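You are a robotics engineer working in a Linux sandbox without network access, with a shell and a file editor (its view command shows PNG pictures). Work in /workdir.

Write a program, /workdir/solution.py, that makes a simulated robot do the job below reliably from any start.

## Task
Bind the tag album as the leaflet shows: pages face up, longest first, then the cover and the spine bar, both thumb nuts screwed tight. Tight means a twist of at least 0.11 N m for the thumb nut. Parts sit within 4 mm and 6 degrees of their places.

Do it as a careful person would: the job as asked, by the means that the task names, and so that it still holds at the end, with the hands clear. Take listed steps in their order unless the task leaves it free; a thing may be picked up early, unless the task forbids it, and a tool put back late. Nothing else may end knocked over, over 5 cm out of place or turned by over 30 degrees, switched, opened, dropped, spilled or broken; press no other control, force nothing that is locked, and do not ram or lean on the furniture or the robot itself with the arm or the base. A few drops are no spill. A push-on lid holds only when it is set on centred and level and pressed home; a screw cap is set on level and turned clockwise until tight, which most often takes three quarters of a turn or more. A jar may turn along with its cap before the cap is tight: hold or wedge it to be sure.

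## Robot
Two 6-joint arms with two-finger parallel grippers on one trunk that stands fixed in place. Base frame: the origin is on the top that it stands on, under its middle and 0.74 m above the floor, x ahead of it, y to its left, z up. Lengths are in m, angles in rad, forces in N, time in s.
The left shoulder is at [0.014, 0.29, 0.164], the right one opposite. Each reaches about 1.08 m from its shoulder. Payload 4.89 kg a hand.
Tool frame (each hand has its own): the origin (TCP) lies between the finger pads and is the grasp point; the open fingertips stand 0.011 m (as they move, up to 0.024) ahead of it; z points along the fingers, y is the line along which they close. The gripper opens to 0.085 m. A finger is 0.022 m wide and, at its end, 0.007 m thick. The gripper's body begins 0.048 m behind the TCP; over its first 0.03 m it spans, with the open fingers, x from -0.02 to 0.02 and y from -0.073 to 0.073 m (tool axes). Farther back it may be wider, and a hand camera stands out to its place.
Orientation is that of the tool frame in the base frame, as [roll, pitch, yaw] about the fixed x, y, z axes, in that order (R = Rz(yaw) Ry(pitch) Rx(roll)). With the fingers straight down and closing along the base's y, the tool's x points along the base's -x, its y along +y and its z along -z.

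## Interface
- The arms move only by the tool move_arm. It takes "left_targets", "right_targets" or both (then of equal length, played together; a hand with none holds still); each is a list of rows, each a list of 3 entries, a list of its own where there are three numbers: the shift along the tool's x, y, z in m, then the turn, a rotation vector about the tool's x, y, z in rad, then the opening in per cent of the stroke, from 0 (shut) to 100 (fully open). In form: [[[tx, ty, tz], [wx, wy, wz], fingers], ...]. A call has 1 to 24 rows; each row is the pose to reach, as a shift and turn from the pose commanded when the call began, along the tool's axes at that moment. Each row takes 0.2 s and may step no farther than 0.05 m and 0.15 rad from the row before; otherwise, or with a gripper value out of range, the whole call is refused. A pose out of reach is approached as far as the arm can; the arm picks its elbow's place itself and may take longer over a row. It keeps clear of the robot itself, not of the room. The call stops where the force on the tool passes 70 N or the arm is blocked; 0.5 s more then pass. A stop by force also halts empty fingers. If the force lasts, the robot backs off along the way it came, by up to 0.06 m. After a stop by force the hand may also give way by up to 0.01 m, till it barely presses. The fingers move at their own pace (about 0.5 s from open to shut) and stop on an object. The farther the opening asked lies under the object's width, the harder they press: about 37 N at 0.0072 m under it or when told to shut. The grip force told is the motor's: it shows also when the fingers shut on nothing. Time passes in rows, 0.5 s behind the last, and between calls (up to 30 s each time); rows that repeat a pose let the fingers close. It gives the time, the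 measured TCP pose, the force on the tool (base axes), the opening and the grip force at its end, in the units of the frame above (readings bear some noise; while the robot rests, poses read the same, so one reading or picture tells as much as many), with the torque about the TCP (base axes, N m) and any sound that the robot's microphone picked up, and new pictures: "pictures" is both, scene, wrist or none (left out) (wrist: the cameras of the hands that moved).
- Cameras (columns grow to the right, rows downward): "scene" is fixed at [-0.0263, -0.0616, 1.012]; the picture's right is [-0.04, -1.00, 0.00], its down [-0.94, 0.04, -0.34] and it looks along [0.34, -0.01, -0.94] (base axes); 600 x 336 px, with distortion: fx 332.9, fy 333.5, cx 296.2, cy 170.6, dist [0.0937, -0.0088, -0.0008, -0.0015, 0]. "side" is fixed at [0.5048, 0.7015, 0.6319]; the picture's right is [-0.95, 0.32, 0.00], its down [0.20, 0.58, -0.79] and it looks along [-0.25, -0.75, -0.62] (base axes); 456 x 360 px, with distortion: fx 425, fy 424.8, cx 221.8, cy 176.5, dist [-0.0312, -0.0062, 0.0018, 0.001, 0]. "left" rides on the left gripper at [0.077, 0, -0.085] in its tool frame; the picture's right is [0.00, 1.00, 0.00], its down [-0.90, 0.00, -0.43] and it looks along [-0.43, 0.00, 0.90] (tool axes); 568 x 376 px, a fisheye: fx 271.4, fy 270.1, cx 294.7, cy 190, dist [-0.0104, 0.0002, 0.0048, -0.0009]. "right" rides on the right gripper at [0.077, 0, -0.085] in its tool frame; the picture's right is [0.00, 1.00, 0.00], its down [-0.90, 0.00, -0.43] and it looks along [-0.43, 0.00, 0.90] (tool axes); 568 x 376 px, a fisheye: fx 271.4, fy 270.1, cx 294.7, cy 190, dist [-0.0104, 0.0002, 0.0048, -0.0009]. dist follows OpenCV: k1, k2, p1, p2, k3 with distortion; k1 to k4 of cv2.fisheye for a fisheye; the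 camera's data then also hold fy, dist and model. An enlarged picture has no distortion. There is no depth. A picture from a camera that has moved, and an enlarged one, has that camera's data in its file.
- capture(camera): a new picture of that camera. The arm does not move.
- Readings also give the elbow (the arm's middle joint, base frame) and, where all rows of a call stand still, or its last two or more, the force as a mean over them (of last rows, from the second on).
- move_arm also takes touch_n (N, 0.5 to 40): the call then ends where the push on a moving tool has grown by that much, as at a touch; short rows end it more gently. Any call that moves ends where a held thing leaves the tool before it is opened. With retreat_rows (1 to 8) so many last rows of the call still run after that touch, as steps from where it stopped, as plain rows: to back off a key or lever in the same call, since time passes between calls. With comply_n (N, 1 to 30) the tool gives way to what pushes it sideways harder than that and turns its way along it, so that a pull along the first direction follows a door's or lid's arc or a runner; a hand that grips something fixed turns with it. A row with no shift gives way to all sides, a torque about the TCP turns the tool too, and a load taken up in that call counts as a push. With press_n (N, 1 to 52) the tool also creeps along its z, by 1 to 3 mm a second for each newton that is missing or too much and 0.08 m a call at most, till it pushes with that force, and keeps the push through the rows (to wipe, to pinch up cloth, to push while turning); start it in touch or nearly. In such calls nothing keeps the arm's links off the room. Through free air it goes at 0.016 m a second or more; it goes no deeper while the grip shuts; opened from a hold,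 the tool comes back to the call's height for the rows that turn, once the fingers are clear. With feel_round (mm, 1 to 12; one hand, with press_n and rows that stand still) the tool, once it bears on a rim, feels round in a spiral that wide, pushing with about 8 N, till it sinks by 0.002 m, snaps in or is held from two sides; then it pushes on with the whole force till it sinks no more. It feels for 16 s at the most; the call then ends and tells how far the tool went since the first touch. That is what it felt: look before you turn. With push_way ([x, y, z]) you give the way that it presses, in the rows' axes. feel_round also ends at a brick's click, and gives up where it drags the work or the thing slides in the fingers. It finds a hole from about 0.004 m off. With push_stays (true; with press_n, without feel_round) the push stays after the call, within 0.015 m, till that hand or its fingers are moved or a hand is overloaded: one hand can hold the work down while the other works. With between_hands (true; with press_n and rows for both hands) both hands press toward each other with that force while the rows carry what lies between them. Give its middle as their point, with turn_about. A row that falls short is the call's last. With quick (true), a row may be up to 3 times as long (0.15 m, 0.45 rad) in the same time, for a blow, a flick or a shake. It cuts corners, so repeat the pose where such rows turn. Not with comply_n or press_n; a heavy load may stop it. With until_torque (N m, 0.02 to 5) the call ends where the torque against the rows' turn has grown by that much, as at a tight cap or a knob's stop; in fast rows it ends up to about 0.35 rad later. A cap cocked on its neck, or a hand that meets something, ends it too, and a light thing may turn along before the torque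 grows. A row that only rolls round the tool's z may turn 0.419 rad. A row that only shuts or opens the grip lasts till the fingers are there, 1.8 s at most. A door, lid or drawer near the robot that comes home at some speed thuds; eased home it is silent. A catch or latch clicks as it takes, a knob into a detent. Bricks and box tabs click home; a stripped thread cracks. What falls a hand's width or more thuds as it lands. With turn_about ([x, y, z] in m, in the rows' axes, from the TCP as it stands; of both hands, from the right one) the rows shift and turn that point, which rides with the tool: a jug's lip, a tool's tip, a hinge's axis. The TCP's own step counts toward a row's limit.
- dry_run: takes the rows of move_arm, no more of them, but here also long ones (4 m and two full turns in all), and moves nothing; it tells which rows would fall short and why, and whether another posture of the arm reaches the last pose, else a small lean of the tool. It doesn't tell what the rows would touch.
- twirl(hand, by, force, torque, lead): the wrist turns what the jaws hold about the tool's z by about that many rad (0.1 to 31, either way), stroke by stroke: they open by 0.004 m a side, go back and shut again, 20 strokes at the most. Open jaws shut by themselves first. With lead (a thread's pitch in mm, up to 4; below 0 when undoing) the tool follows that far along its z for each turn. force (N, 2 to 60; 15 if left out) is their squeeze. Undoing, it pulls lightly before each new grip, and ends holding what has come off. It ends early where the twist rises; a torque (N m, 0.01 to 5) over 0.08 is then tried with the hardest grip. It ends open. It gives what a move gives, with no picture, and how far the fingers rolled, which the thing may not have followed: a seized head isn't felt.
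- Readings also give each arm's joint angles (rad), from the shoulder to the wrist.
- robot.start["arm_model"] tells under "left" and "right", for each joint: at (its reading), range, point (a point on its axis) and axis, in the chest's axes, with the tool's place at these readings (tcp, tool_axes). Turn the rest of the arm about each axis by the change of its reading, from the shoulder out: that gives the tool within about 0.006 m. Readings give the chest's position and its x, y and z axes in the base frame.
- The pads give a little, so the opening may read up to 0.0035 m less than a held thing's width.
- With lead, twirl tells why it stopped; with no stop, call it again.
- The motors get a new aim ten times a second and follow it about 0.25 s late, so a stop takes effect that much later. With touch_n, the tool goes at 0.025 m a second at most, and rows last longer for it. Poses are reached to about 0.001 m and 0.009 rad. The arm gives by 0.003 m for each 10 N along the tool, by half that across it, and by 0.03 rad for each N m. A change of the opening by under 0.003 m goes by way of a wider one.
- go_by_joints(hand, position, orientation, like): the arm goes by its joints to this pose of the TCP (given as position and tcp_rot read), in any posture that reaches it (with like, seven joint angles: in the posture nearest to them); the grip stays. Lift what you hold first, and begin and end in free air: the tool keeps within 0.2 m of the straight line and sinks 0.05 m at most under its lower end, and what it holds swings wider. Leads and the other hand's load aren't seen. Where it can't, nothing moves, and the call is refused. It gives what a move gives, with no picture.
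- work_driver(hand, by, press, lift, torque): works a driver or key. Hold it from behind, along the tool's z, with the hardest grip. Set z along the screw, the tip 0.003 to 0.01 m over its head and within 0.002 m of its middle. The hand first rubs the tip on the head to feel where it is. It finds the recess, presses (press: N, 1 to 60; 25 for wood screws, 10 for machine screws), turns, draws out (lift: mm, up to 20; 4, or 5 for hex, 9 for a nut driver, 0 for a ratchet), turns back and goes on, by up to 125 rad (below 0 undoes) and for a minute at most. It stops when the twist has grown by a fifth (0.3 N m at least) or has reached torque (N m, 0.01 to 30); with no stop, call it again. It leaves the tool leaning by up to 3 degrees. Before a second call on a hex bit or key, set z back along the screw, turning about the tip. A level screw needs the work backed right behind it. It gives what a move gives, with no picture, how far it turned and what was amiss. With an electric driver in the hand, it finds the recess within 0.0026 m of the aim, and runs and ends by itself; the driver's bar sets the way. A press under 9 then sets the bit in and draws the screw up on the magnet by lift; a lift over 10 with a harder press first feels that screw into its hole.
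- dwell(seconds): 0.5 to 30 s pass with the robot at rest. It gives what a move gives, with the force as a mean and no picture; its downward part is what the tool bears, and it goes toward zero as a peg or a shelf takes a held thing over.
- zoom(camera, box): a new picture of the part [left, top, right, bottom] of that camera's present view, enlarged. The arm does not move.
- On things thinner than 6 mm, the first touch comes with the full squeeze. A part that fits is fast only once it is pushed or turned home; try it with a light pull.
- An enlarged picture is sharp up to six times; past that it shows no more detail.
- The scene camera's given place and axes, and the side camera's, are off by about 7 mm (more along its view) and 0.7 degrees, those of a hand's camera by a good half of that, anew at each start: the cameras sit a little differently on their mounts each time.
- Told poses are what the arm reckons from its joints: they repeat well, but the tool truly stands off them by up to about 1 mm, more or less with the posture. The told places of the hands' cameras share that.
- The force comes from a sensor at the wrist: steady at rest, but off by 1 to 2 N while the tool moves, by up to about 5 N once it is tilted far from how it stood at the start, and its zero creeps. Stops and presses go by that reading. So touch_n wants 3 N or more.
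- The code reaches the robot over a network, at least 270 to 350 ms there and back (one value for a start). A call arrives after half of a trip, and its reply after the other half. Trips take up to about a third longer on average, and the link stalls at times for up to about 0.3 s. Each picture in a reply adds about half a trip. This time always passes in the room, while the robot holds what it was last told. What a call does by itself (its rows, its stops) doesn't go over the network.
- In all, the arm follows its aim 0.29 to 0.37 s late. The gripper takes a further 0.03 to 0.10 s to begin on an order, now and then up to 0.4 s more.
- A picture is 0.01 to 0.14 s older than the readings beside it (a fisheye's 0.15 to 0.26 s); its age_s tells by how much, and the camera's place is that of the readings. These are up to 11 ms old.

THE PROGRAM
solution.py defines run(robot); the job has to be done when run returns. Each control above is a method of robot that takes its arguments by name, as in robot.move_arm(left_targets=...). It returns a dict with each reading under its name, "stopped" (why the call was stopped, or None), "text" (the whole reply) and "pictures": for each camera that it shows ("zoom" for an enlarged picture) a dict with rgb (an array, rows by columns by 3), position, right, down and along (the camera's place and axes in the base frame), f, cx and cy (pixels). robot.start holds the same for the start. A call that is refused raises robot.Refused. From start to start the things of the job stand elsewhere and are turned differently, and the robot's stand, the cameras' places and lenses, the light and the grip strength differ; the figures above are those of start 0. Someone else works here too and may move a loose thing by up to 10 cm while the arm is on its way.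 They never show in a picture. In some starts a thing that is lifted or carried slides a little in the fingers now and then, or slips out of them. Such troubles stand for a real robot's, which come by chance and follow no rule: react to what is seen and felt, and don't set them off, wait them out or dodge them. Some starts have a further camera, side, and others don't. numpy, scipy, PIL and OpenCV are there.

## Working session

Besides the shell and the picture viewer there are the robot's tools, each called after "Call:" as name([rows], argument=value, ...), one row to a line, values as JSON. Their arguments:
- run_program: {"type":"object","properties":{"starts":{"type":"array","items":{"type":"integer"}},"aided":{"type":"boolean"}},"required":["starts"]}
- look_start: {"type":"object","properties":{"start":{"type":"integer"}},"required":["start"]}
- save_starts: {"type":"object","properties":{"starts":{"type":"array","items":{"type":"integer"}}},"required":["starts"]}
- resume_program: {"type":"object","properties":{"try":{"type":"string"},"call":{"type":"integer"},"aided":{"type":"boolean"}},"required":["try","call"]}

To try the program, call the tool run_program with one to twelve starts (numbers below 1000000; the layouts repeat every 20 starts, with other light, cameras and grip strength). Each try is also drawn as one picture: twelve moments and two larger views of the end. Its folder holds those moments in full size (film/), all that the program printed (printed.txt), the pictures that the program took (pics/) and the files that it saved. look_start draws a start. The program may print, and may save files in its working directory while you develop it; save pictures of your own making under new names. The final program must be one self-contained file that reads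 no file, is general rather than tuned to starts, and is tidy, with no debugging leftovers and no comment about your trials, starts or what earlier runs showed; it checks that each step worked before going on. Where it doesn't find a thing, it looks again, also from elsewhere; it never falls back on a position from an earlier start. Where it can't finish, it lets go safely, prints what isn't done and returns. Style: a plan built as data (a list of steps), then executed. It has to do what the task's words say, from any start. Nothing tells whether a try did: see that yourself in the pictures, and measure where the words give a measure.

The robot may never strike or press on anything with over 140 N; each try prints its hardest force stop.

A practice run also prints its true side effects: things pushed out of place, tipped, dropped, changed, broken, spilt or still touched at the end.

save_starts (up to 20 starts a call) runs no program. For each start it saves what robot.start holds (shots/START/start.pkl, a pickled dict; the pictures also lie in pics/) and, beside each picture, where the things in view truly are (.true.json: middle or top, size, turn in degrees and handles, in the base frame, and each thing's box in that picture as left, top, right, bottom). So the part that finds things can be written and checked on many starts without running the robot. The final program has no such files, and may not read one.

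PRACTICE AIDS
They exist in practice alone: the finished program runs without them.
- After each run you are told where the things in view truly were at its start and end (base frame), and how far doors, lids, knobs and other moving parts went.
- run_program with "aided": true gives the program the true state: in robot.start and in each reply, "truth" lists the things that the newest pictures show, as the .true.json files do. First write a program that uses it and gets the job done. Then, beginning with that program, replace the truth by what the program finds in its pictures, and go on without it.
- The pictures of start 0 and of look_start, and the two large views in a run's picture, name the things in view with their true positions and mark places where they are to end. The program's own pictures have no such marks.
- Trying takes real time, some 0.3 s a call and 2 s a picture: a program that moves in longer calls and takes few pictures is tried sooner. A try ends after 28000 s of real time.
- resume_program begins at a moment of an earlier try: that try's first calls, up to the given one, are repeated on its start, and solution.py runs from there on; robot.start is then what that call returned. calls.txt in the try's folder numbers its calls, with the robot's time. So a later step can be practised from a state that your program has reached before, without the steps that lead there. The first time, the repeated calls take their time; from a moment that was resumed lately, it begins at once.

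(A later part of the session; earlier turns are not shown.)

```bash
cd /workdir && ls && wc -l dev/p*.py && cat dev/p5_job.py
```

```text
build.sh
dev
keep
pics
runs
shots
solution.py
start0
truth.txt
  228 dev/p1_geometry.py
  108 dev/p2a_fit.py
  251 dev/p2b_parts.py
  228 dev/p3_hand.py
  326 dev/p4_bench.py
  498 dev/p5_job.py
 1639 total


# ---------------------------------------------------------------- the job

PAGES = 6
HOVER = 0.004               # a part waits this far over the posts
SEATED = 0.0025             # and is home when it lies no farther over its seat
TIP_OVERHANG = 0.0065       # how far the fingertips reach below a plate
NUT_GRIP = 0.0205           # from the TCP to the middle of a nut in the fingers
NUT_OPENING = 2 * NUT_RADIUS + PLAY
PITCH = 0.001
TIGHT, SNUG = 0.12, 0.16    # the least twist that is accepted, and the one that is aimed at
NUDGES = MM * np.array([[0, 0, 0], [-0.7, 0, 0], [0.8, 0, 0], [0, 0.9, 0], [0, -0.9, 0], [-1.6, 0, 0], [1.6, 0, 0]])
AROUND = [1.3 * MM * way(heading) for heading in np.arange(6) * np.pi / 3] + [np.zeros(3)]
STEEP, TURNING_ROWS = 1.4, 16       # a plate that is turned over is stood on the board at this angle
RIB_HEIGHT = 0.009


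class Job(Bench):
    """The steps of the plan. Each begins by looking at how things are, so that it can be tried again."""

    # getting ready

    def make_room(self):
        for hand in (self.other, self.hand):
            hand.rise(0.33)
            hand.move(Pose(np.array([min(hand.aim.p[0], 0.56), hand.aim.p[1], 0.38]), hand.aim.R))
        self.other.park()
        self.hand.stand_by()

    def calibrate(self, name):
        """Finds how a hand's camera truly sits, by looking at one label from all round."""
        if self.hand.name != name:
            self.change_hands()
        hand = self.hand
        plates = next(filter(None, (labelled_plates(view) for view in self.search(MID_BENCH))), None)
        if not plates:
            raise Trouble("no label is to be found")
        plates.sort(key=lambda plate: 10 * hand.strain(plate.pose.p) + np.linalg.norm(plate.pose.p - MID_BENCH))
        plate = plates[self.doubts % len(plates)]
        label, edges = rectangle(*LABELS[plate.kind], 0.45 * MM), plate.edges[plate.edges[:, 0, 0] < -0.012]
        middle = plate.pose.at(label.mean(axis=0))
        plane = hand.plane(Pose(middle, fingers_down(0)))
        views, poses = [], []
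        for roll, height, lean in ((0.9, 0.13, 0), (0.9, 0.075, 0), (0.9, 0.08, 0.4), (2.5, 0.075, 0),
                                   (4.1, 0.075, 0), (4.1, 0.08, 0.4)):
            station = Pose(middle + height * UP, fingers_down(plane + roll, lean))
            if self.choose([(0, [station])], STROKE):
                hand.travel(station)
                view = hand.look(plate.pose.at(label), 0.03)
                guesses = [pose for pose in rectangle_poses(view, label) if pose.R[:, 0] @ plate.pose.R[:, 0] > 0.9]
                match = best_fit(edges, [view], guesses, 2 * MM, FREE)
                if match.support > 0.7:
                    views.append(view)
                    poses.append(match.pose)
        error, misfit = camera_error(views, poses, label) if len(views) >= 5 else (None, np.inf)
        if misfit > 0.5 * MM:
            self.doubts += 1
            raise Trouble("the views of the label do not agree")
        hand.camera_error = error

    def survey(self):
        """Finds all the parts and sorts the pages by their length."""
        views, seen = [], []
        bar = Plate("bar", 0.0197, lip=0.00985)
        for stations in SWEEPS:
            for view in self.sweep(stations):
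                views.append(view)
                seen += labelled_plates(view)
                bar.pose = bar.pose or find_plate(bar, view)
            plates = []
            for group in clusters(seen, lambda plate: plate.colour, 0.2):
                plates.append(group[-1])
                plates[-1].length = float(np.median([plate.length for plate in group]))
            pages = sorted((plate for plate in plates if plate.kind == "page"), key=lambda page: -page.length)
            covers = [plate for plate in plates if plate.kind == "cover"]
            self.back = find_back(views)
            if len(pages) == PAGES and len(covers) == 1 and bar.pose and self.back:
                break
        else:
            raise Trouble("not all parts are to be found")
        self.plates = pages + covers + [bar]
        for plate in self.plates:
            plate.home = level(plate.pose.p, plate.pose.heading)
        self.far_limit = max(plate.pose.at(plate.corners())[:, 0].max() for plate in self.plates) + 0.04
        spots = [spot for view in views for spot in self.loose_spots(view)]
        self.note_nuts([spot for spot in spots if not any(plate.covers(spot) for plate in self.plates)])

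    def measure_back(self):
        view = self.view_of(self.back.at(BACK_CORNERS), 0.015, self.back.heading)
        close = self.hand.look([self.back.at(POST_HEIGHT * UP)], 0.035)
        match = fit(BACK_EDGES, [view, close], self.back, 2 * MM, FLAT)
        if match.support < 0.5:
            self.doubts += 1
            self.back = find_back(list(self.sweep(SWEEPS[0]))) or self.back
            raise Trouble("the back is not where it seemed to be")
        self.back = level(match.pose.p, match.pose.heading)
        self.hand.back_height = self.back.p[2]
        self.view_album()

    # pages, cover and bar

    def height_on_posts(self, plate):
        """How far over its seat a plate hangs face up on both posts; None if it does not."""
        holes = (self.back.inverse() @ plate.pose).at([[0, y, 0] for y in POSTS])
        gaps = np.abs(holes[:, 0]), np.abs(np.sort(holes[:, 1]) - POSTS)
        right_way = plate.kind == "bar" or plate.pose.R[:, 0] @ self.back.R[:, 0] > 0.8
        below_tips = holes[:, 2].max() - THICKNESS < POST_HEIGHT - MM
        if np.max(gaps) < 2 * MM and plate.pose.tilt < 0.5 and right_way and below_tips:
            return float(holes[:, 2].max() - (self.stacked + 1) * THICKNESS)
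        return None

    @staticmethod
    def section(plate, shift=0.0):
        x = plate.centre[0] + shift
        return plate.pose.at([[x, y, z] for y in (-WIDTH / 2, WIDTH / 2) for z in (0, -THICKNESS)])

    def plate_grasps(self, plate):
        """Ways to take a plate across its width, as (cost, poses)."""
        pitch = np.arcsin(plate.pose.R[2, 0])
        shifts = (0,) if plate.kind == "bar" else (0, 0.015, -0.015, 0.03, -0.03)
        options = []
        for end, share, shift in product((1, -1), (1, 0) if abs(pitch) > 0.1 else (1,), shifts):
            lean = np.clip(share * end * pitch, LEAST_LEAN, MOST_LEAN)
            axes = fingers_down(heading_of(end * plate.pose.R[:, 0]), lean)
            section = self.section(plate, shift) @ axes
            middle = (section.min(axis=0) + section.max(axis=0)) / 2
            middle[2] = section[:, 2].max() + TIP_OVERHANG - tip_depth(np.ptp(section[:, 1]))
            grasp = Pose(axes @ middle, axes)
            backward = end < 0 and plate.kind != "bar"
            cost = 10 * abs(shift) + (1 - share) * abs(pitch) + backward + self.roll_cost(grasp)
            options.append((cost, [grasp.backed_off(0.04), grasp]))
        return options

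    def pick_plate(self, plate, options):
        """Grips a plate in the best of these ways, and gives the poses that are to follow."""
        poses = self.choose(options, WIDTH + PLAY, but=plate, skip=self.fumbles)
        if not poses:
            raise self.out_of_reach(plate.pose.at(plate.centre), plate)
        approach, grasp, *onward = poses
        width = float(np.ptp(self.section(plate) @ grasp.R[:, 1]))
        self.hand.opening = width + PLAY
        self.hand.travel(approach)
        self.grip(plate, grasp, width)
        if plate.kind == "bar" and self.held.R[0, 0] < 0:
            self.held = self.held @ TURNED_ROUND
        return onward

    def route_to_posts(self, plate):
        """A plate that lies past either end of the album is lined up with it before it passes over it."""
        x = (self.back.inverse() @ plate.pose).p[0]
        past_an_end = x - plate.length > 0.02 or x + BACK_LENGTH < -0.02
        places = [[x, 0, 0], [0, 0, 0]] if past_an_end else [[0, 0, 0]]
        return [self.back @ level(place, 0) @ self.held.inverse() for place in places]

    def measure_in_hand(self, plate):
        guess = self.hand.pose @ self.held
        view = self.hand.look(guess.at(plate.corners()), 0.010)
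        guesses = [guess.shifted(-z * UP) for z in (0, 0.004)]
        pose = find_plate(plate, view, guesses)
        if plate.kind == "bar":       # its rounded rim misleads, and its holes are what counts
            guesses = [guess @ level(MM * np.array(shift), 0) for shift in product((-3, 0, 3), (-1, 1), (-4, -2, 0, 2))]
            guesses += [Pose(pose.p, guess.R)] if pose else []
            match = best_fit(BAR_HOLES, [view], guesses, 2 * MM, GRIPPED, tries=len(guesses))
            pose = match.pose if match.support > 0.7 else None
        if not pose:
            raise Trouble(f"{plate} does not show in the fingers")
        self.held = self.hand.pose.inverse() @ pose

    def thread_plate(self, plate):
        """Lowers the plate's holes over the posts and lets it go."""
        hand = self.hand
        for nudge in NUDGES:
            self.measure_in_hand(plate)
            over = self.back @ level(nudge + (POST_HEIGHT + THICKNESS + HOVER) * UP, 0) @ self.held.inverse()
            if over.tilt < np.pi - 0.3:
                raise Trouble(f"{plate} sits askew in the fingers")
            hand.move(over, step=0.005, rest=1)
            drop = POST_HEIGHT + HOVER - self.stacked * THICKNESS - 0.002
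            hand.line(over.shifted(-drop * UP), step=0.004, touch_n=5)
            if over.p[2] - hand.pose.p[2] > HOVER + 0.004:
                self.let_go()
                hand.rise()
                return
            hand.move(over, rest=1)
        raise Trouble(f"{plate} does not go over the posts")

    def turning_path(self, plate, end):
        """The poses that take a plate by one end, swing it past the upright and lay it over on its ribs."""
        along, arm = way(heading_of(end * plate.pose.R[:, 0])), plate.length - 0.013
        start = plate.pose.at(plate.centre) + (plate.length / 2 - arm) * along

        def tool(pivot, lean):
            return Pose(pivot, fingers_down(heading_of(-along), lean)).backed_off(tip_depth(WIDTH) - 0.006)

        finish = plate.home.at(plate.centre) + (plate.length / 2 - 0.023) * along
        raising, laying = [], []
        for share in np.linspace(1, 0, TURNING_ROWS):     # the free end is dragged a little, never pushed
            behind = arm * (1 - np.cos(share * STEEP)) + 0.03 * share ** 3
            height = max(arm * np.sin(share * STEEP) - RIB_HEIGHT - THICKNESS / 2, 0.003)
            laying.append((finish - behind * along + height * UP, share * (np.pi - STEEP - 0.4)))
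        for share in np.linspace(0, 1, TURNING_ROWS):
            angle = share * (np.pi - STEEP)
            height = 0.012 + arm * np.sin(min(angle, np.pi / 2))
            raising.append((start + share * (laying[0][0] - start) * [1, 1, 0] + height * UP, angle - 0.4))
        return [tool(start, -0.4).backed_off(0.04), tool(start, -0.4)] + [tool(*row) for row in raising + laying]

    def turn_over(self, plate):
        """Turns a plate like the page of a book: its free end rests on the board while it pivots in the fingers."""
        hand, obstacles = self.hand, self.obstacles(but=plate)
        paths = [self.turning_path(plate, end) for end in (1, -1)]
        path = self.pick_plate(plate, [(sum(struck(pose, WIDTH + PLAY, obstacles).any() for pose in path), path)
                                       for path in paths])
        raising, laying = path[:TURNING_ROWS], path[TURNING_ROWS:]
        hand.arrived(raising[-1], hand.play(raising + raising[-1:]))
        hand.line(laying[0].shifted(-0.006 * UP), step=0.003, touch_n=3)
        offset = np.clip(hand.pose.p[2] - laying[0].p[2], -0.006, 0.012) * UP
        hand.play([pose.shifted(share * offset) for pose, share in zip(laying, np.linspace(1, 0, TURNING_ROWS))])
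        self.let_go()
        hand.rise()
        plate.pose = plate.home

    def bring(self, plate):
        """Takes a plate to the posts, or first to its ribs if it is face down or lies badly in the fingers."""
        if self.stacked and all(hand.strain(plate.home.at(plate.centre)) >= 1 for hand in (self.hand, self.other)):
            previous = self.plates[self.stacked - 1]      # neither hand can work there, and these ribs are free
            plate.home = previous.home @ level(previous.centre - plate.centre, 0)
        off = (plate.home.inverse() @ plate.pose).at(plate.centre) - plate.centre
        in_line = abs(plate.pose.R[:, 0] @ plate.home.R[:, 0]) > 0.98
        if plate.pose.tilt > np.pi - 0.1 and in_line and np.linalg.norm(off) < 0.015:
            self.turn_over(plate)
            return
        self.pick_plate(plate, self.plate_grasps(plate))
        if self.held.tilt < np.pi - 0.2:
            self.put_plate_back()
        else:
            self.carry(*self.route_to_posts(plate))
            self.thread_plate(plate)

    def settle(self, plate, alone):
        """Frees a plate that hangs on the posts: squares it up with the pile, or grips it alone and shakes it down."""
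        hand, x = self.hand, max(plate.centre[0], -0.016)
        tips = plate.pose.at([x, 0, -THICKNESS]) if alone else self.seat(self.stacked).at([x, 0, -2 * THICKNESS])
        grasp = Pose(tips + tip_depth(WIDTH) * UP, fingers_down(self.back.heading))
        hand.opening = WIDTH + PLAY
        hand.travel(grasp.at_height(TRANSIT))
        hand.line(grasp, step=0.004, touch_n=4)
        hand.set_fingers(WIDTH - 0.0065)
        if alone:
            hand.play([hand.aim.shifted(nudge) for nudge in AROUND], press_n=3)
        hand.set_fingers(WIDTH + PLAY)
        hand.rise()

    def feel_top(self, x):
        """The height at which the fingertips meet the album at this place on its middle line."""
        hand = self.hand
        hand.opening = 0.006
        press = Pose(self.seat(self.stacked).at([x, 0, tip_depth(0)]), fingers_down(self.back.heading))
        hand.travel(press.at_height(TRANSIT))
        hand.line(press.shifted(-2 * THICKNESS * UP), step=0.003, touch_n=5)
        height = hand.pose.p[2]
        hand.rise()
        return height

    def seated(self, plate, height):
        """The bar is too small to show a gap beneath it, so its step over the cover is felt."""
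        if plate.kind == "bar":
            return abs(self.feel_top(0) - self.feel_top(-0.025) - THICKNESS) < 1.3 * MM
        return height < SEATED

    def stack(self, index):
        plate = self.plates[index]
        for round_number in range(8):
            self.locate_plate(plate)
            height = self.height_on_posts(plate)
            if height is None:
                self.bring(plate)
            elif self.seated(plate, height):
                self.stacked = index + 1
                return
            else:
                self.settle(plate, alone=round_number % 3 == 2)
        raise Trouble(f"{plate} does not come to lie on its seat")

    # nuts

    def nut_on(self, post):
        """The pose of a nut that sits on this post, as seen from where the hand is, or None."""
        view = self.hand.look([self.back.at([0, post, POST_HEIGHT + 0.002])], 0.02)
        guesses = [self.back @ level([0, post, z], 0) for z in np.arange(0.039, 0.046, 0.002)]
        pose = fit_nut([view], guesses, 1.5 * MM)
        return pose if pose and pose.tilt < 0.2 and np.linalg.norm((pose.p - guesses[0].p)[:2]) < 0.003 else None

    def check_post(self, post):
        """The pose of the nut on a post, or None; a nut that should be there is looked for from several sides."""
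        for _ in range(3 if post in self.capped else 1):
            self.view_album()
            nut = self.nut_on(post)
            if nut:
                self.capped.add(post)
                return nut
            self.doubts += post in self.capped
        self.capped.discard(post)
        return None

    def nut_grasps(self, nut):
        """Ways to take a nut across its sides, the cheaper the more upright it can then be set down."""
        upright = nut.pose.tilt < 0.1
        axis = UP if upright else nut.pose.R[:, 2]
        ground = nut.pose.at(nut.bulk)[:, 2].min()
        options = []
        for heading in (self.back.heading if upright else heading_of(axis)) + np.arange(24) * np.pi / 12:
            matching = np.clip(-np.arctan2(axis @ way(heading), axis[2]), LEAST_LEAN, MOST_LEAN)
            leans = {round(lean, 2) for lean in (matching, LEAST_LEAN, 0, 0.35, MOST_LEAN)}
            for lean, shift in product(leans, (0, 0.005, -0.005) if upright else (0,)):
                axes = fingers_down(heading, lean)
                if abs(axes[:, 1] @ axis) > 0.15:
                    continue
                grasp = Pose(nut.pose.p, axes) @ level([shift, 0, -NUT_GRIP], 0)
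                lowest = grasp.at([[x, 0, tip_depth(2 * NUT_RADIUS)] for x in (-0.011, 0.011)])[:, 2].min()
                grasp = grasp.shifted(max(ground + 0.0015 - lowest, 0) * UP)
                askew = np.arctan2(axes[:, 0] @ axis, -axes[:, 2] @ axis)
                left_over = abs(askew - np.clip(askew, LEAST_LEAN, MOST_LEAN))
                cost = 3 * left_over + (abs(askew) > 0.1) + 0.5 * abs(lean) + 60 * abs(shift) + self.roll_cost(grasp)
                options.append((cost, [grasp.backed_off(0.04), grasp]))
        return options

    def pick_nut(self, goal):
        """Finds a nut, checks its pose from the hand's way in as well, and grips it."""
        views = [self.locate_nut(goal)]
        hand, nut = self.hand, self.nuts[0]
        for _ in range(3):
            poses = self.choose(self.nut_grasps(nut), NUT_OPENING, but=nut, skip=2 * self.fumbles)
            if not poses:
                raise self.out_of_reach(nut.pose.p, "the nut")
            hand.opening = 0.04
            hand.travel(poses[0])
            views = [views[-1], hand.look([nut.pose.p], 0.018)]
            before, pose = nut.pose, fit_nut(views, [nut.pose], 2 * MM)
            if pose and pose.R[:, 2] @ before.R[:, 2] > 0.99:
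                nut.pose = pose
                hand.set_fingers(NUT_OPENING)
                self.grip(nut, poses[-1].shifted(pose.p - before.p), 2 * NUT_RADIUS)
                return
            pose = pose or find_nut(views[-1], before.p)
            if not pose:
                self.doubts += 1
                raise Trouble("the nut is no longer where it was")
            nut.pose = pose
        raise Trouble("the views of the nut do not agree")

    def thread_nut(self, post):
        """Measures the nut in the fingers, lowers it until the post's tip is in its hole and lets it go."""
        hand, tip = self.hand, self.back.at([0, post, POST_HEIGHT])
        mouth, axes = np.array([0, 0, -NUT_HEIGHT / 2]), fingers_down(self.back.heading)
        over = Pose(tip + HOVER * UP - axes @ self.held.at(mouth), axes)
        if not self.choose([(0, [over])], NUT_OPENING, but=self.load):
            raise self.out_of_reach(tip, "the post")
        self.carry(over)
        guess = hand.pose @ self.held
        view = hand.look([guess.p], 0.016)
        pose = fit_nut([view], [guess.shifted(z * MM * UP) for z in (0, -3, -6)], 2 * MM) or find_nut(view, guess.p)
        if not pose:
            raise Trouble("the nut does not show in the fingers")
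        self.held = hand.pose.inverse() @ pose
        if pose.tilt > 0.25:
            raise Trouble("the nut sits askew in the fingers")
        axes = swing(pose.R[:, 2], UP) @ hand.pose.R if pose.tilt > 0.05 else hand.aim.R
        over = Pose(tip + HOVER * UP - axes @ self.held.at(mouth), axes)
        hand.move(over, step=0.005, rest=1)
        hand.line(over.shifted(-(HOVER + 0.007) * UP), step=0.002, touch_n=4)
        if over.p[2] - hand.pose.p[2] < HOVER + 1.5 * MM:
            self.feel_for_hole(over.at_height(hand.pose.p[2]))
        self.let_go()
        hand.rise(TRANSIT + 0.005)

    def feel_for_hole(self, first):
        """Tries places round the first touch until the nut sinks. It is barely lifted, as it may have caught."""
        hand = self.hand
        for nudge in AROUND:
            raised = first.shifted(nudge + 1.2 * MM * UP)
            hand.play([hand.aim.at_height(raised.p[2]), raised])
            hand.line(raised.shifted(-0.006 * UP), step=0.002, touch_n=4)
            if hand.pose.p[2] < first.p[2] - 1.5 * MM:
                return

    def set_nut_on(self, post):
        """Sets a loose nut on a post, unless one is there."""
        for _ in range(6):
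            if self.check_post(post):
                return
            self.pick_nut(self.back.at([0, post, 0]))
            if self.held.tilt < np.pi - 0.15:
                self.stand_nut_up()
            else:
                self.thread_nut(post)
                self.capped.add(post)
                if self.check_post(post):
                    self.nuts.pop(0)
                    return
        raise Trouble("the nut does not come to sit on its post")

    def fasten(self, post):
        """Puts a nut on a post, spins it down on the bar and turns it tight."""
        self.set_nut_on(post)
        self.use_hand_at(self.back.at([0, post, 0]))
        hand, seat = self.hand, self.seat(self.stacked - 1).p[2] + NUT_HEIGHT / 2
        for _ in range(8):
            nut = self.nut_on(post) or self.check_post(post)
            if not nut:
                raise Trouble("the nut is not on its post")
            hand.opening = NUT_OPENING
            grasp = Pose(nut.p + NUT_GRIP * UP, fingers_down(self.back.heading))
            if hand.pose.p[2] > grasp.p[2] + 0.01:
                hand.travel(grasp.at_height(TRANSIT + 0.005))
                hand.arrived(grasp, hand.line(grasp, step=0.004, touch_n=5))
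            else:
                hand.play(hand.arc(hand.aim, grasp, 0.005))
            if nut.p[2] < seat + 1.5 * MM and hand.wrench(SNUG) > TIGHT:
                hand.rise(TRANSIT + 0.005)
                return
            hand.twirl(min(2 * np.pi * max(nut.p[2] - seat, 0) / PITCH + 8, 22), SNUG - 0.01, PITCH)
        raise Trouble("the nut does not get tight")

    # the end, and after trouble

    def withdraw(self):
        self.hand.stand_by()

    def free_hand(self):
        """Puts down what the hand holds, notes where a lost part fell, and goes up."""
        hand = self.hand
        try:
            if hand.holding and isinstance(self.load, Nut):
                self.stand_nut_up()
            elif hand.holding:
                self.put_plate_back()
        except Trouble as trouble:
            print(f"the part could not be put back: {trouble}")
            if hand.holding:
                hand.line(hand.aim.at_height(0.015), step=0.004, touch_n=3)
        if self.load:
            lost = self.load
            self.let_go()
            lost.pose = lost.pose.at_height(min(lost.pose.p[2], 0.02))
        elif hand.pose.p[2] < TRANSIT - 2 * MM:
            hand.set_fingers(min(hand.width + PLAY, STROKE))
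            hand.line(hand.aim.backed_off(0.03))
        if hand.pose.p[2] < TRANSIT - 2 * MM:
            hand.line(hand.aim.at_height(TRANSIT))

    def recover(self):
        self.free_hand()
        if self.hand.back_height:
            self.locate_album()


ATTEMPTS = 10
PLAN = [
    ("make room for one hand to work", Job.make_room, ()),
    ("calibrate the right hand's camera", Job.calibrate, ("right",)),
    ("find the parts", Job.survey, ()),
    ("measure the back with the right hand", Job.measure_back, ()),
    ("calibrate the left hand's camera", Job.calibrate, ("left",)),
    ("measure the back with the left hand", Job.measure_back, ()),
    *[(f"put page {index + 1} on the posts", Job.stack, (index,)) for index in range(PAGES)],
    ("put the cover on", Job.stack, (PAGES,)),
    ("put the spine bar on", Job.stack, (PAGES + 1,)),
    ("screw the first nut tight", Job.fasten, (POSTS[0],)),
    ("screw the second nut tight", Job.fasten, (POSTS[1],)),
    ("check the first nut again", Job.fasten, (POSTS[0],)),
    ("take the hand away", Job.withdraw, ()),
]


def carry_out(job, title, step, arguments):
    """Tries one step until it works; tells whether it did."""
    job.doubts = job.fumbles = 0
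    for attempt in range(ATTEMPTS):
        try:
            if attempt:
                job.recover()
            step(job, *arguments)
            print(f"done: {title}")
            return True
        except (Trouble, cv2.error, np.linalg.LinAlgError) as trouble:
            print(f"trouble ({title}): {trouble}")
    return False


def run(robot):
    job = Job(robot)
    for number, (title, step, arguments) in enumerate(PLAN):
        if not carry_out(job, title, step, arguments):
            print("NOT DONE: " + "; ".join(title for title, _, _ in PLAN[number:]))
            if carry_out(job, "let go", Job.free_hand, ()):
                carry_out(job, *PLAN[-1])
            return
```

```bash
cd /workdir && cat dev/p1_geometry.py dev/p2a_fit.py
```

```text
"""Binds the tag album: the pages longest first, the cover, the spine bar and two thumb nuts.

Whichever hand is better placed does the work while the other waits high above it. Each hand's
camera is first calibrated on a label. Every part is then measured by fitting a model of its edges
to enlarged pictures: where it lies, again in the fingers, and once more where it has been put.
The steps are listed in PLAN at the end; one that runs into trouble is taken up again from a fresh look.
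"""
from dataclasses import dataclass
from functools import cached_property
from itertools import chain, product

import cv2
import numpy as np
from scipy.optimize import least_squares
from scipy.spatial.transform import Rotation

MM = 0.001
UP = np.array([0.0, 0.0, 1.0])


# ---------------------------------------------------------------- geometry

def unit(vector):
    return vector / np.linalg.norm(vector, axis=-1, keepdims=True)


def turn(rotvec):
    return Rotation.from_rotvec(rotvec).as_matrix()


def rotvec(matrix):
    return Rotation.from_matrix(matrix).as_rotvec()


def swing(start, end):
    """The shortest rotation that takes one unit vector to another."""
    axis = np.cross(start, end)
    size = np.linalg.norm(axis)
    if size < 1e-9:
        return np.eye(3) if start @ end > 0 else turn([np.pi, 0, 0])
    return turn(axis / size * np.arctan2(size, start @ end))


def way(heading):
    return np.array([np.cos(heading), np.sin(heading), 0.0])


def heading_of(vector):
    return float(np.arctan2(vector[1], vector[0]))


def fingers_down(heading, lean=0.0):
    """Tool axes with the fingers down and the camera's side toward the heading, raised by the lean."""
    x = way(heading)
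    return np.column_stack([x, np.cross(-UP, x), -UP]) @ turn([0, lean, 0])


@dataclass
class Pose:
    p: np.ndarray
    R: np.ndarray

    def __matmul__(self, other):
        return Pose(self.at(other.p), self.R @ other.R)

    def at(self, points):
        return np.asarray(points, float) @ self.R.T + self.p

    def inverse(self):
        return Pose(-self.R.T @ self.p, self.R.T)

    def shifted(self, shift):
        return Pose(self.p + shift, self.R)

    def at_height(self, z):
        return Pose(np.array([self.p[0], self.p[1], z]), self.R)

    def backed_off(self, distance):
        return self.shifted(-distance * self.R[:, 2])

    def nudged(self, change):
        """Shifted and turned along its own axes by a six-vector."""
        return self @ Pose(np.asarray(change[:3], float), turn(change[3:]))

    @property
    def tilt(self):
        return float(np.arccos(np.clip(self.R[2, 2], -1, 1)))

    @property
    def heading(self):
        return heading_of(self.R[:, 0])


def level(position, heading):
    return Pose(np.array(position, float), turn(UP * heading))


ORIGIN = level([0, 0, 0], 0)
TURNED_ROUND = level([0, 0, 0], np.pi)


def between(start, end, step):
    """Poses along the straight line from start to end, no more than a row's step apart."""
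    span = start.inverse() @ end
    change = np.r_[span.p, rotvec(span.R)]
    count = int(max(np.linalg.norm(change[:3]) / step, np.linalg.norm(change[3:]) / 0.141)) + 1
    return [start.nudged(change * share) for share in np.linspace(0, 1, count + 1)[1:]]


def tip_depth(opening):
    """How far the fingertips stand ahead of the TCP at this opening."""
    return float(np.sqrt(0.0572 ** 2 - (opening / 2 - 0.0053) ** 2) - 0.033)


# ---------------------------------------------------------------- pictures

def tint(rgb):
    """A colour without its brightness."""
    grey = np.mean(rgb, axis=-1, keepdims=True)
    return (rgb - grey) / (grey + 20)


def convex_patches(channel, levels, least_area):
    """The hulls of all nearly convex patches that stand above any of the levels."""
    for threshold in levels:
        contours, _ = cv2.findContours((channel > threshold).astype(np.uint8), cv2.RETR_CCOMP, cv2.CHAIN_APPROX_SIMPLE)
        for contour in contours:
            area = -cv2.contourArea(contour, oriented=True)
            if area > least_area:
                hull = cv2.convexHull(contour)
                if len(hull) >= 4 and area > 0.7 * cv2.contourArea(hull):
                    yield hull


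class View:
    """A hand camera's picture; `error` is how the camera truly sits against its told pose."""

    def __init__(self, picture, error, tool, opening):
        self.data, self.tool, self.opening = picture, tool, opening
        self.rgb = picture["rgb"]
        axes = np.column_stack([picture[key] for key in ("right", "down", "along")])
        self.told = Pose(np.array(picture["position"], float), turn(rotvec(axes)))
        self.camera = self.told @ error
        self.focal = np.array([picture["f"], picture.get("fy", picture["f"])])
        self.middle = np.array([picture["cx"], picture["cy"]])
        self.blur = max(1.0, self.focal[0] / 900)     # much enlarged pictures bear more smoothing of their grain

    def project(self, points, camera=None):
        local = (camera or self.camera).inverse().at(points)
        flat = local[..., :2]
        if self.data.get("model") == "fisheye":
            radius = np.linalg.norm(flat, axis=-1, keepdims=True) + 1e-12
            angle = np.arctan2(radius, local[..., 2:])
            bend = 1 + sum(k * angle ** (2 * n + 2) for n, k in enumerate(self.data["dist"]))
            flat = flat / radius * angle * bend
        else:
            flat = flat / np.maximum(local[..., 2:], 1e-3)
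        return flat * self.focal + self.middle

    def rays(self, pixels):
        """Lines of sight through pixels of an enlarged picture."""
        flat = (pixels - self.middle) / self.focal
        return unit(np.concatenate([flat, np.ones_like(flat[..., :1])], axis=-1)) @ self.camera.R.T

    def on_plane(self, ray, z):
        return self.camera.p + ray * (z - self.camera.p[2]) / ray[2]

    def holds(self, pixels):
        return np.all((pixels >= 2) & (pixels < np.array(self.rgb.shape[1::-1]) - 3), axis=-1)

    def shows(self, points):
        """Which points lie within the picture and not behind a finger."""
        back = self.tool.inverse()
        eye = back.at(self.camera.p)
        sight = back.at(points) - eye
        enters, leaves = ((eye[0] - x) / np.maximum(-sight[..., 0], 1e-6) for x in (0.012, -0.012))
        past_tips = (tip_depth(self.opening) - eye[2]) / np.maximum(sight[..., 2], 1e-6)
        last = np.minimum(np.minimum(leaves, past_tips), 1)
        hidden = (last > enters) & (np.abs(eye[1] + last * sight[..., 1]) > self.opening / 2 + MM)
        return self.holds(self.project(points)) & ~hidden

    def sample(self, image, points):
        """An image's values where a grid of points shows."""
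        return cv2.remap(image, self.project(points).astype(np.float32), None, cv2.INTER_LINEAR)

    @cached_property
    def smooth(self):
        return cv2.GaussianBlur(self.rgb.astype(np.float32), (0, 0), self.blur)

    @cached_property
    def slopes(self):
        """Colour gradients along the columns and the rows, against the brightness around."""
        grey = self.smooth.mean(axis=2, keepdims=True)
        image = (2 * self.smooth - grey) / (cv2.GaussianBlur(grey, (0, 0), 15)[..., None] + 20)
        return [cv2.Sobel(image, -1, dx, 1 - dx, scale=self.blur / 8) for dx in (1, 0)]

    @cached_property
    def faint(self):
        """The edge strength that hardly stands out from the grain."""
        return 0.015 + 3 * float(np.median(np.linalg.norm(self.slopes[0], axis=-1)))

    @cached_property
    def quads(self):
        """The corners of all four-sided patches of some colour or brightness."""
        logs = np.log(self.smooth + 12)
        red, green, blue = np.moveaxis(logs, -1, 0)
        found = {}
        for channel in (logs.min(axis=2) / 2, logs.max(axis=2) / 1.5, red - green, green - blue, red - blue):
            for signed in (channel, -channel):
                for hull in convex_patches(signed, np.arange(signed.min(), signed.max(), 0.05), 400):
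                    quad = cv2.approxPolyN(hull, 4).reshape(-1, 2).astype(np.float32)
                    if cv2.contourArea(hull) > 0.93 * cv2.contourArea(quad) and self.holds(quad).all():
                        found[np.round(np.sort(quad, axis=0) / 3).tobytes()] = quad.astype(float)
        return list(found.values())

    @cached_property
    def brass(self):
        """The golden patches, each as its line of sight and the angles that it spans."""
        red, green, blue = np.moveaxis(np.log(self.smooth + 6), -1, 0)
        found = {}
        for hull in convex_patches((green - blue) * (red > green), np.arange(0.3, 1.3, 0.07), 12):
            rays = self.rays(hull[:, 0])
            axes = swing(UP, unit(rays.mean(axis=0)))
            local = rays @ axes
            middle, size, _ = cv2.minAreaRect((local[:, :2] / local[:, 2:]).astype(np.float32))
            key = np.round(np.array(cv2.boundingRect(hull)) / 2).tobytes()
            found[key] = (axes @ unit(np.r_[middle, 1]), min(size), max(size))
        return list(found.values())


# ---------------------------------------------------------------- edge models and their fit

def circle(radius, z, y=0.0, sides=24):
    angles = np.arange(sides) * 2 * np.pi / sides
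    return np.column_stack([radius * np.cos(angles), y + radius * np.sin(angles), np.full(sides, z)])


def rectangle(low, high, width, z):
    return np.array([[high, -width / 2, z], [high, width / 2, z], [low, width / 2, z], [low, -width / 2, z]])


def segments(starts, spans, one_face, other_face):
    """Edge samples as rows of (point, tangent, normal of one face, normal of the other)."""
    samples = []
    for start, span, one, other in zip(*np.broadcast_arrays(starts, spans, one_face, other_face)):
        count = int(np.linalg.norm(span) / (1.5 * MM)) + 1
        samples += [[start + span * (k + 0.5) / count, unit(span), one, other] for k in range(count)]
    return np.array(samples)


def drawn(ring, face=UP):
    """A closed line that shows whenever its face does."""
    return segments(ring, np.roll(ring, -1, axis=0) - ring, face, np.zeros(3))


def solid(*rings):
    """The edges of a body given by its sections from the bottom up; clockwise ones make a hole."""
    rings = np.array(rings)
    along, up = np.roll(rings, -1, axis=1) - rings, np.diff(rings, axis=0)
    walls = unit(np.cross(along[:-1], up))
    faces = [-UP, *walls, UP]
    edges = [segments(rings[k], along[k], faces[k], faces[k + 1]) for k in range(len(rings))]
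    edges += [segments(rings[k], up[k], walls[k], np.roll(walls[k], 1, axis=0)) for k in range(len(walls))]
    return np.concatenate(edges)


def match_edges(edges, pose, view, reach):
    """Pairs the samples that show with edges about `reach` near in the picture.

    Gives their points, how far off their edges lie (pixels), the normals, weights and the reach in pixels.
    """
    points = pose.at(edges[:, 0])
    facing = np.einsum("nfk,nk->nf", edges[:, 2:] @ pose.R.T, view.camera.p - points) > 0
    shown = (facing[:, 0] != facing[:, 1]) & view.shows(points)
    if not shown.any():
        return None
    edges, points = edges[shown], points[shown]
    pixels = view.project(points)
    tangents = unit(view.project(points + 0.1 * MM * edges[:, 1] @ pose.R.T) - pixels)
    normals = tangents[:, ::-1] * [1, -1]
    width = np.clip(reach * view.focal[0] / np.mean(view.camera.inverse().at(points)[:, 2]), 1.2, 40)
    offsets = np.arange(-np.ceil(2 * width) - 1, np.ceil(2 * width) + 2)
    probes = (pixels[:, None] + offsets[:, None] * normals[:, None]).astype(np.float32)
    by_x, by_y = (cv2.remap(image, probes, None, cv2.INTER_LINEAR) for image in view.slopes)
    across, along = (np.linalg.norm(by_x * axis[:, :1, None] + by_y * axis[:, 1:, None], axis=-1)
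                     for axis in (normals, tangents))
    strength = np.maximum(across - along, 0)
    before, middle, after = strength[:, :-2], strength[:, 1:-1], strength[:, 2:]
    peak = (middle > before) & (middle >= after)
    places = offsets[1:-1] + peak * 0.5 * (after - before) / np.maximum(2 * middle - before - after, 1e-9)
    worth = peak * middle ** 2 / (middle ** 2 + view.faint ** 2) * np.exp(-0.5 * (places / width) ** 2)
    best = np.arange(len(points)), np.argmax(worth * middle ** 0.25, axis=1)
    return edges[:, 0], places[best], normals, worth[best], width


@dataclass
class Match:
    """A pose with the share of its edges that the pictures bear out, and a score that also counts their number."""
    pose: Pose = None
    support: float = 0.0
    score: float = -np.inf


def judge(edges, views, pose, reach):
    matches = [match_edges(edges, pose, view, reach) for view in views]
    weights = np.concatenate([match[3] for match in matches if match] or [[]])
    if len(weights) < 20:
        return Match()
    return Match(pose, float(weights.mean()), float(np.sum(weights - 0.5)))


def fit(edges, views, guess, reach, slack):
    """Lays the edges on those in the views; `slack` is the guess's doubt along and about its own axes."""
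    pose = guess
    for span in np.r_[np.geomspace(reach, 0.3 * MM, 7), 0.3 * MM]:
        off = guess.inverse() @ pose
        rows, values = [np.diag(1 / np.array(slack))], [-np.r_[off.p, rotvec(off.R)] / slack]
        for view in views:
            match = match_edges(edges, pose, view, span)
            if match:
                points, gaps, normals, weights, width = match
                motions = np.concatenate([np.broadcast_to(np.eye(3), (len(points), 3, 3)),
                                          np.cross(np.eye(3), points[:, None])], axis=1)
                moved = view.project(pose.at(points[:, None] + 1e-5 * motions)) - view.project(pose.at(points))[:, None]
                gain = np.sqrt(weights) / (2 * width)
                rows.append(np.einsum("npk,nk->np", moved / 1e-5, normals) * gain[:, None])
                values.append(gaps * gain)
        pose = pose.nudged(np.linalg.lstsq(np.concatenate(rows), np.concatenate(values), rcond=None)[0])
    return judge(edges, views, pose, 0.3 * MM)


def best_fit(edges, views, guesses, reach, slack, tries=6):
    """Fits the most promising guesses and gives the best outcome."""
    if len(guesses) > tries:
        guesses = sorted(guesses, key=lambda guess: -judge(edges, views, guess, reach / 2).score)[:tries]
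    return max([fit(edges, views, guess, reach, slack) for guess in guesses], key=lambda m: m.score, default=Match())
```

```bash
cd /workdir && cat dev/p2b_parts.py
```

```text
# ---------------------------------------------------------------- the parts

WIDTH, THICKNESS = 0.056, 0.004       # of the pages, the cover and the bar
POSTS = (-0.018, 0.018)               # to either side of the album's middle line
POST_HEIGHT = 0.040
BACK_LENGTH, LIP = 0.170, 0.012       # LIP: from the holes to the spine end
LABELS = {"page": (-0.0821, -0.0219, 0.0402), "cover": (-0.0801, -0.0199, 0.0302)}     # from, to, width
NUT_RADIUS, NUT_HEIGHT = 0.009, 0.014
LOWEST, HIGHEST = -0.02, 0.10         # where a part at rest may seem to be
FREE = (0.02, 0.02, 0.02, 0.3, 0.3, 0.3)
FLAT = (0.02, 0.02, 0.02, 0.002, 0.002, 0.3)
GRIPPED = (0.02, 0.02, 0.02, 0.035, 0.01, 0.007)
ROUND = (0.01, 0.01, 0.01, 0.4, 0.4, 0.001)
TURNED_OVER = Pose(-THICKNESS * UP, turn([np.pi, 0, 0]))


def face_points(low, high, z):
    return np.array([[x, y, z] for x in np.linspace(low, high, int((high - low) / 0.005) + 2)
                     for y in np.linspace(-WIDTH / 2, WIDTH / 2, 13)])


@dataclass(eq=False)
class Plate:
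    """A page, the cover or the bar. Its origin is on top between the holes; x points to the spine end."""
    kind: str
    length: float
    lip: float = LIP
    colour: np.ndarray = None
    pose: Pose = None
    home: Pose = None

    def __str__(self):
        return f"the {self.length / MM:.0f} mm page" if self.kind == "page" else f"the {self.kind}"

    def corners(self, z=0.0):
        return rectangle(self.lip - self.length, self.lip, WIDTH, z)

    @property
    def centre(self):
        return np.array([self.lip - self.length / 2, 0, -THICKNESS / 2])

    @property
    def bulk(self):
        return face_points(self.lip - self.length, self.lip, -THICKNESS / 2)

    @property
    def supports(self):
        """Points on the two ribs that it lies on at first."""
        if self.kind == "bar":
            ribs = [[x, y] for x in (-0.006, 0, 0.006) for y in (-0.012, -0.006, 0.006, 0.012)]
        else:
            ribs = [[self.centre[0] + end * (self.length / 2 - inset), y] for end in (-1, 1)
                    for inset in (0.022, 0.030) for y in np.linspace(-0.02, 0.02, 9)]
        return self.home.at([[x, y, -THICKNESS] for x, y in ribs])

    def covers(self, point):
        x, y, _ = self.pose.inverse().at(point) - self.centre
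        return abs(x) < self.length / 2 and abs(y) < WIDTH / 2

    @property
    def edges(self):
        if self.kind not in LABELS:       # the bar's sides mirror what is near: only its top shows plainly
            return np.concatenate([drawn(self.corners())] + [drawn(circle(0.0033, 0, y)) for y in POSTS])
        body = solid(self.corners(-THICKNESS), self.corners())
        holes = [solid(circle(0.003, -THICKNESS, y)[::-1], circle(0.003, 0, y)[::-1]) for y in POSTS]
        label = drawn(rectangle(*LABELS[self.kind], 0.45 * MM))
        return np.concatenate([body[body[:, 0, 0] > self.lip - self.length + 3 * MM], label, *holes])

    def colour_in(self, view, pose):
        """The tint between the holes and along the margins."""
        points = [[x, y, 0] for x in np.linspace(-0.018, 0.008, 9) for y in (-0.008, 0, 0.008)]
        points += [[x, y, 0] for x in np.linspace(-0.08, -0.02, 9) for y in (-0.024, 0.024)]
        points = pose.at(points)[None]
        tints = tint(view.sample(view.smooth, points))[view.shows(points)]
        return np.median(tints, axis=0) if len(tints) else np.full(3, np.inf)

    def length_in(self, view, pose):
        """How far it is to the first clear edge behind the label, or None if that does not show."""
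        lengths = np.arange(0.097, BACK_LENGTH + 0.02, 0.1 * MM)
        z = -THICKNESS if pose.inverse().at(view.camera.p)[0] < self.lip - self.length else 0
        points = pose.at([[[self.lip - length, y, z] for y in np.linspace(-0.02, 0.02, 11)] for length in lengths])
        strength = np.linalg.norm([np.median(view.sample(slope, points), axis=1) for slope in view.slopes], axis=(0, 2))
        first = int(np.argmax((strength > 2 * view.faint) & (np.gradient(strength) > 0)))
        end = first + int(np.argmax(strength[first:first + 40]))
        return float(lengths[end]) if end and view.shows(points[end]).all() else None


def post_edges(posts, bare):
    """The top stretch of these posts, in the axes of the back: its origin is between their feet."""
    edges = []
    for y in posts:
        tip = circle(1.5 * MM, POST_HEIGHT, y)
        shaft = solid(circle(2.5 * MM, POST_HEIGHT - bare, y), circle(2.5 * MM, POST_HEIGHT - MM, y), tip)
        edges += [shaft[shaft[:, 0, 2] > POST_HEIGHT - bare + 0.1 * MM], drawn(tip)]
    return np.concatenate(edges)


BACK_CORNERS = rectangle(LIP - BACK_LENGTH, LIP, WIDTH, 0.0)
BACK_PARTS = drawn(BACK_CORNERS), post_edges(POSTS, POST_HEIGHT)
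BACK_EDGES = np.concatenate(BACK_PARTS)
BAR_HOLES = np.concatenate([drawn(circle(0.00315, 0, y, 32)) for y in POSTS])
NUT_TOP = circle(0.0059, NUT_HEIGHT / 2)
NUT_RINGS = [circle(NUT_RADIUS, -NUT_HEIGHT / 2), circle(NUT_RADIUS, NUT_HEIGHT / 2 - 0.0025), NUT_TOP]
NUT_EDGES = np.concatenate([solid(*NUT_RINGS), drawn(NUT_TOP), drawn(circle(0.003, -NUT_HEIGHT / 2), -UP)])


@dataclass(eq=False)
class Nut:
    """A thumb nut. Its origin is its middle; z points from its hole to its closed top."""
    pose: Pose
    bulk = np.concatenate(NUT_RINGS)


# ---------------------------------------------------------------- finding the parts

def rectangle_poses(view, corners):
    """The poses, face to the camera, in which a rectangle would look like one of the view's quads."""
    poses = []
    middle = corners.mean(axis=0)
    for quad in view.quads:
        flat = (quad - view.middle) / view.focal
        if cv2.contourArea(flat.astype(np.float32), oriented=True) > 0:
            flat = flat[::-1]
        for first in range(4):
            _, turns, shifts, errors = cv2.solvePnPGeneric(
                corners - middle, np.roll(flat, first, axis=0), np.eye(3), None, flags=cv2.SOLVEPNP_IPPE)
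            for spin, shift, error in zip(turns, shifts, errors.ravel()):
                if error * shift[2, 0] < 1.5 * MM:
                    pose = view.camera @ Pose(shift.ravel(), turn(spin.ravel())) @ level(-middle, 0)
                    if LOWEST < pose.at(middle)[2] < HIGHEST:
                        poses.append(pose)
    return poses


def clusters(items, place, distance):
    """Groups the items whose places lie close together."""
    groups = []
    for item in items:
        for group in groups:
            if np.linalg.norm(place(group[0]) - place(item)) < distance:
                group.append(item)
                break
        else:
            groups.append([item])
    return groups


def merged(points, distance):
    return [np.median(group, axis=0) for group in clusters(points, np.array, distance)]


def labelled_plates(view):
    """The pages and the cover that lie face up and show whole, with their lengths and colours."""
    stubs = {kind: Plate(kind, BACK_LENGTH).edges for kind in LABELS}
    stubs = {kind: edges[edges[:, 0, 0] > -0.085] for kind, edges in stubs.items()}
    guesses = [(kind, pose) for kind, label in LABELS.items()
               for pose in rectangle_poses(view, rectangle(*label, 0)) if pose.tilt < 0.5]
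    plates = []
    for group in clusters(guesses, lambda guess: view.project(guess[1].at([-0.051, 0, 0])), 20):
        matches = {kind: best_fit(edges, [view], [pose for own, pose in group if own == kind], 2 * MM, FREE, tries=3)
                   for kind, edges in stubs.items()}
        kind = max(matches, key=lambda name: matches[name].support)
        pose = matches[kind].pose
        if matches[kind].support > 0.78 and view.shows(pose.at(stubs[kind][:, 0])).all():
            plate = Plate(kind, 0.12, pose=pose)
            plate.colour = plate.colour_in(view, pose)
            plate.length = plate.length_in(view, pose)
            if plate.length:
                plates.append(plate)
    return plates


def find_plate(plate, view, guesses=()):
    """The plate's pose in a view, at one of the guesses or else anywhere; None if it does not show."""
    edges = plate.edges

    def plausible(pose):
        if abs(unit(view.camera.p - pose.at(plate.centre)) @ pose.R[:, 2]) < 0.3:
            return False
        return plate.colour is None or np.linalg.norm(plate.colour_in(view, pose) - plate.colour) < 0.25

    outlines = rectangle_poses(view, plate.corners())
    candidates = outlines + list(guesses)
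    if plate.kind in LABELS:
        candidates += [pose @ TURNED_OVER for pose in outlines]
        candidates += rectangle_poses(view, rectangle(*LABELS[plate.kind], 0))
    match = best_fit(edges, [view], list(filter(plausible, candidates)), 2 * MM, FREE, tries=10)
    if not match.pose or view.shows(match.pose.at(edges[:, 0])).mean() < 0.6 or not plausible(match.pose):
        return None
    foreseen = any(np.linalg.norm(guess.p - match.pose.p) < 0.01 for guess in guesses)
    return match.pose if match.support > (0.72 if foreseen or plate.kind in LABELS else 0.8) else None


def find_back(views):
    """The bare back's pose, from a pair of brass patches as far apart as its posts; else None."""
    guesses = []
    for view in views:
        spots = merged([view.on_plane(ray, 0.034) for ray, thin, _ in view.brass if thin < 0.05], 4 * MM)
        poses = [level((one + other) / 2 - UP * POST_HEIGHT / 2, heading_of(np.cross(one - other, UP)))
                 for one in spots for other in spots if abs(np.linalg.norm(one - other) - np.ptp(POSTS)) < 3 * MM]
        guesses += [pose for pose in poses if view.shows(pose.at(BACK_EDGES[:, 0])).mean() > 0.85]
    poses = [fit(BACK_EDGES, views, guess @ level([0, 0, 0], spin), 3 * MM, FLAT).pose
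             for guess in guesses for spin in (-0.04, 0, 0.04)]
    matches = [min((judge(part, views, pose, 0.3 * MM) for part in BACK_PARTS), key=lambda match: match.support)
               for pose in poses if pose]
    match = max(matches, key=lambda match: match.support, default=Match())
    return match.pose if match.support > 0.27 else None


def nut_spots(view, but=()):
    """Where golden patches of a nut's size and shape lie, but for those of the nuts at these points."""
    spots = []
    for ray, thin, long in view.brass:
        distance = 0.019 / np.sqrt(thin * long + 1e-9)
        z = view.camera.p[2] + distance * ray[2]
        known = any(np.linalg.norm(np.cross(point - view.camera.p, ray)) < 0.011 for point in but)
        if long < 1.6 * thin and LOWEST - 0.2 * distance < z < HIGHEST and not known:
            spots.append(view.on_plane(ray, np.clip(z, NUT_HEIGHT / 2, 0.055)))
    return merged(spots, 0.025)


def fit_nut(views, guesses, reach):
    """The pose of a nut near one of the guesses, or None."""
    match = best_fit(NUT_EDGES, views, guesses, reach, ROUND, tries=len(guesses))
    if match.support < 0.68:
        return None
    red, _, blue = views[-1].sample(views[-1].smooth, match.pose.at(0.85 * Nut.bulk)[None])[0].T
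    return match.pose if np.percentile((blue + 6) / (red + 6), 30) < 0.5 else None


def find_nut(view, spot):
    """The pose of a nut that stands, leans, lies or is upside down at this spot, or None."""
    axes = [UP, -UP] + [turn(way(heading) * tilt) @ UP for tilt, count in ((0.6, 6), (np.pi / 2, 12), (2.5, 6))
                        for heading in np.arange(count) * 2 * np.pi / count]
    return fit_nut([view], [Pose(spot, swing(UP, axis)) for axis in axes], 2 * MM)


def camera_error(views, poses, keys):
    """How a camera truly sits, from one still thing's fitted poses in several views; and the misfit."""
    seen = [view.project(pose.at(keys)) for view, pose in zip(views, poses)]

    def misfit(values):
        error, points = ORIGIN.nudged(values[:6]), poses[0].nudged(values[6:]).at(keys)
        gaps = [(view.project(points, view.told @ error) - pixels).ravel() / view.focal[0] * 0.17
                for view, pixels in zip(views, seen)]
        return np.r_[np.concatenate(gaps) / (0.3 * MM), values[:3] / 0.006, values[3:6] / 0.01]

    result = least_squares(misfit, np.zeros(12), x_scale=MM)
    return ORIGIN.nudged(result.x[:6]), 0.3 * MM * float(np.sqrt(np.mean(result.fun[:-6] ** 2)))
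```

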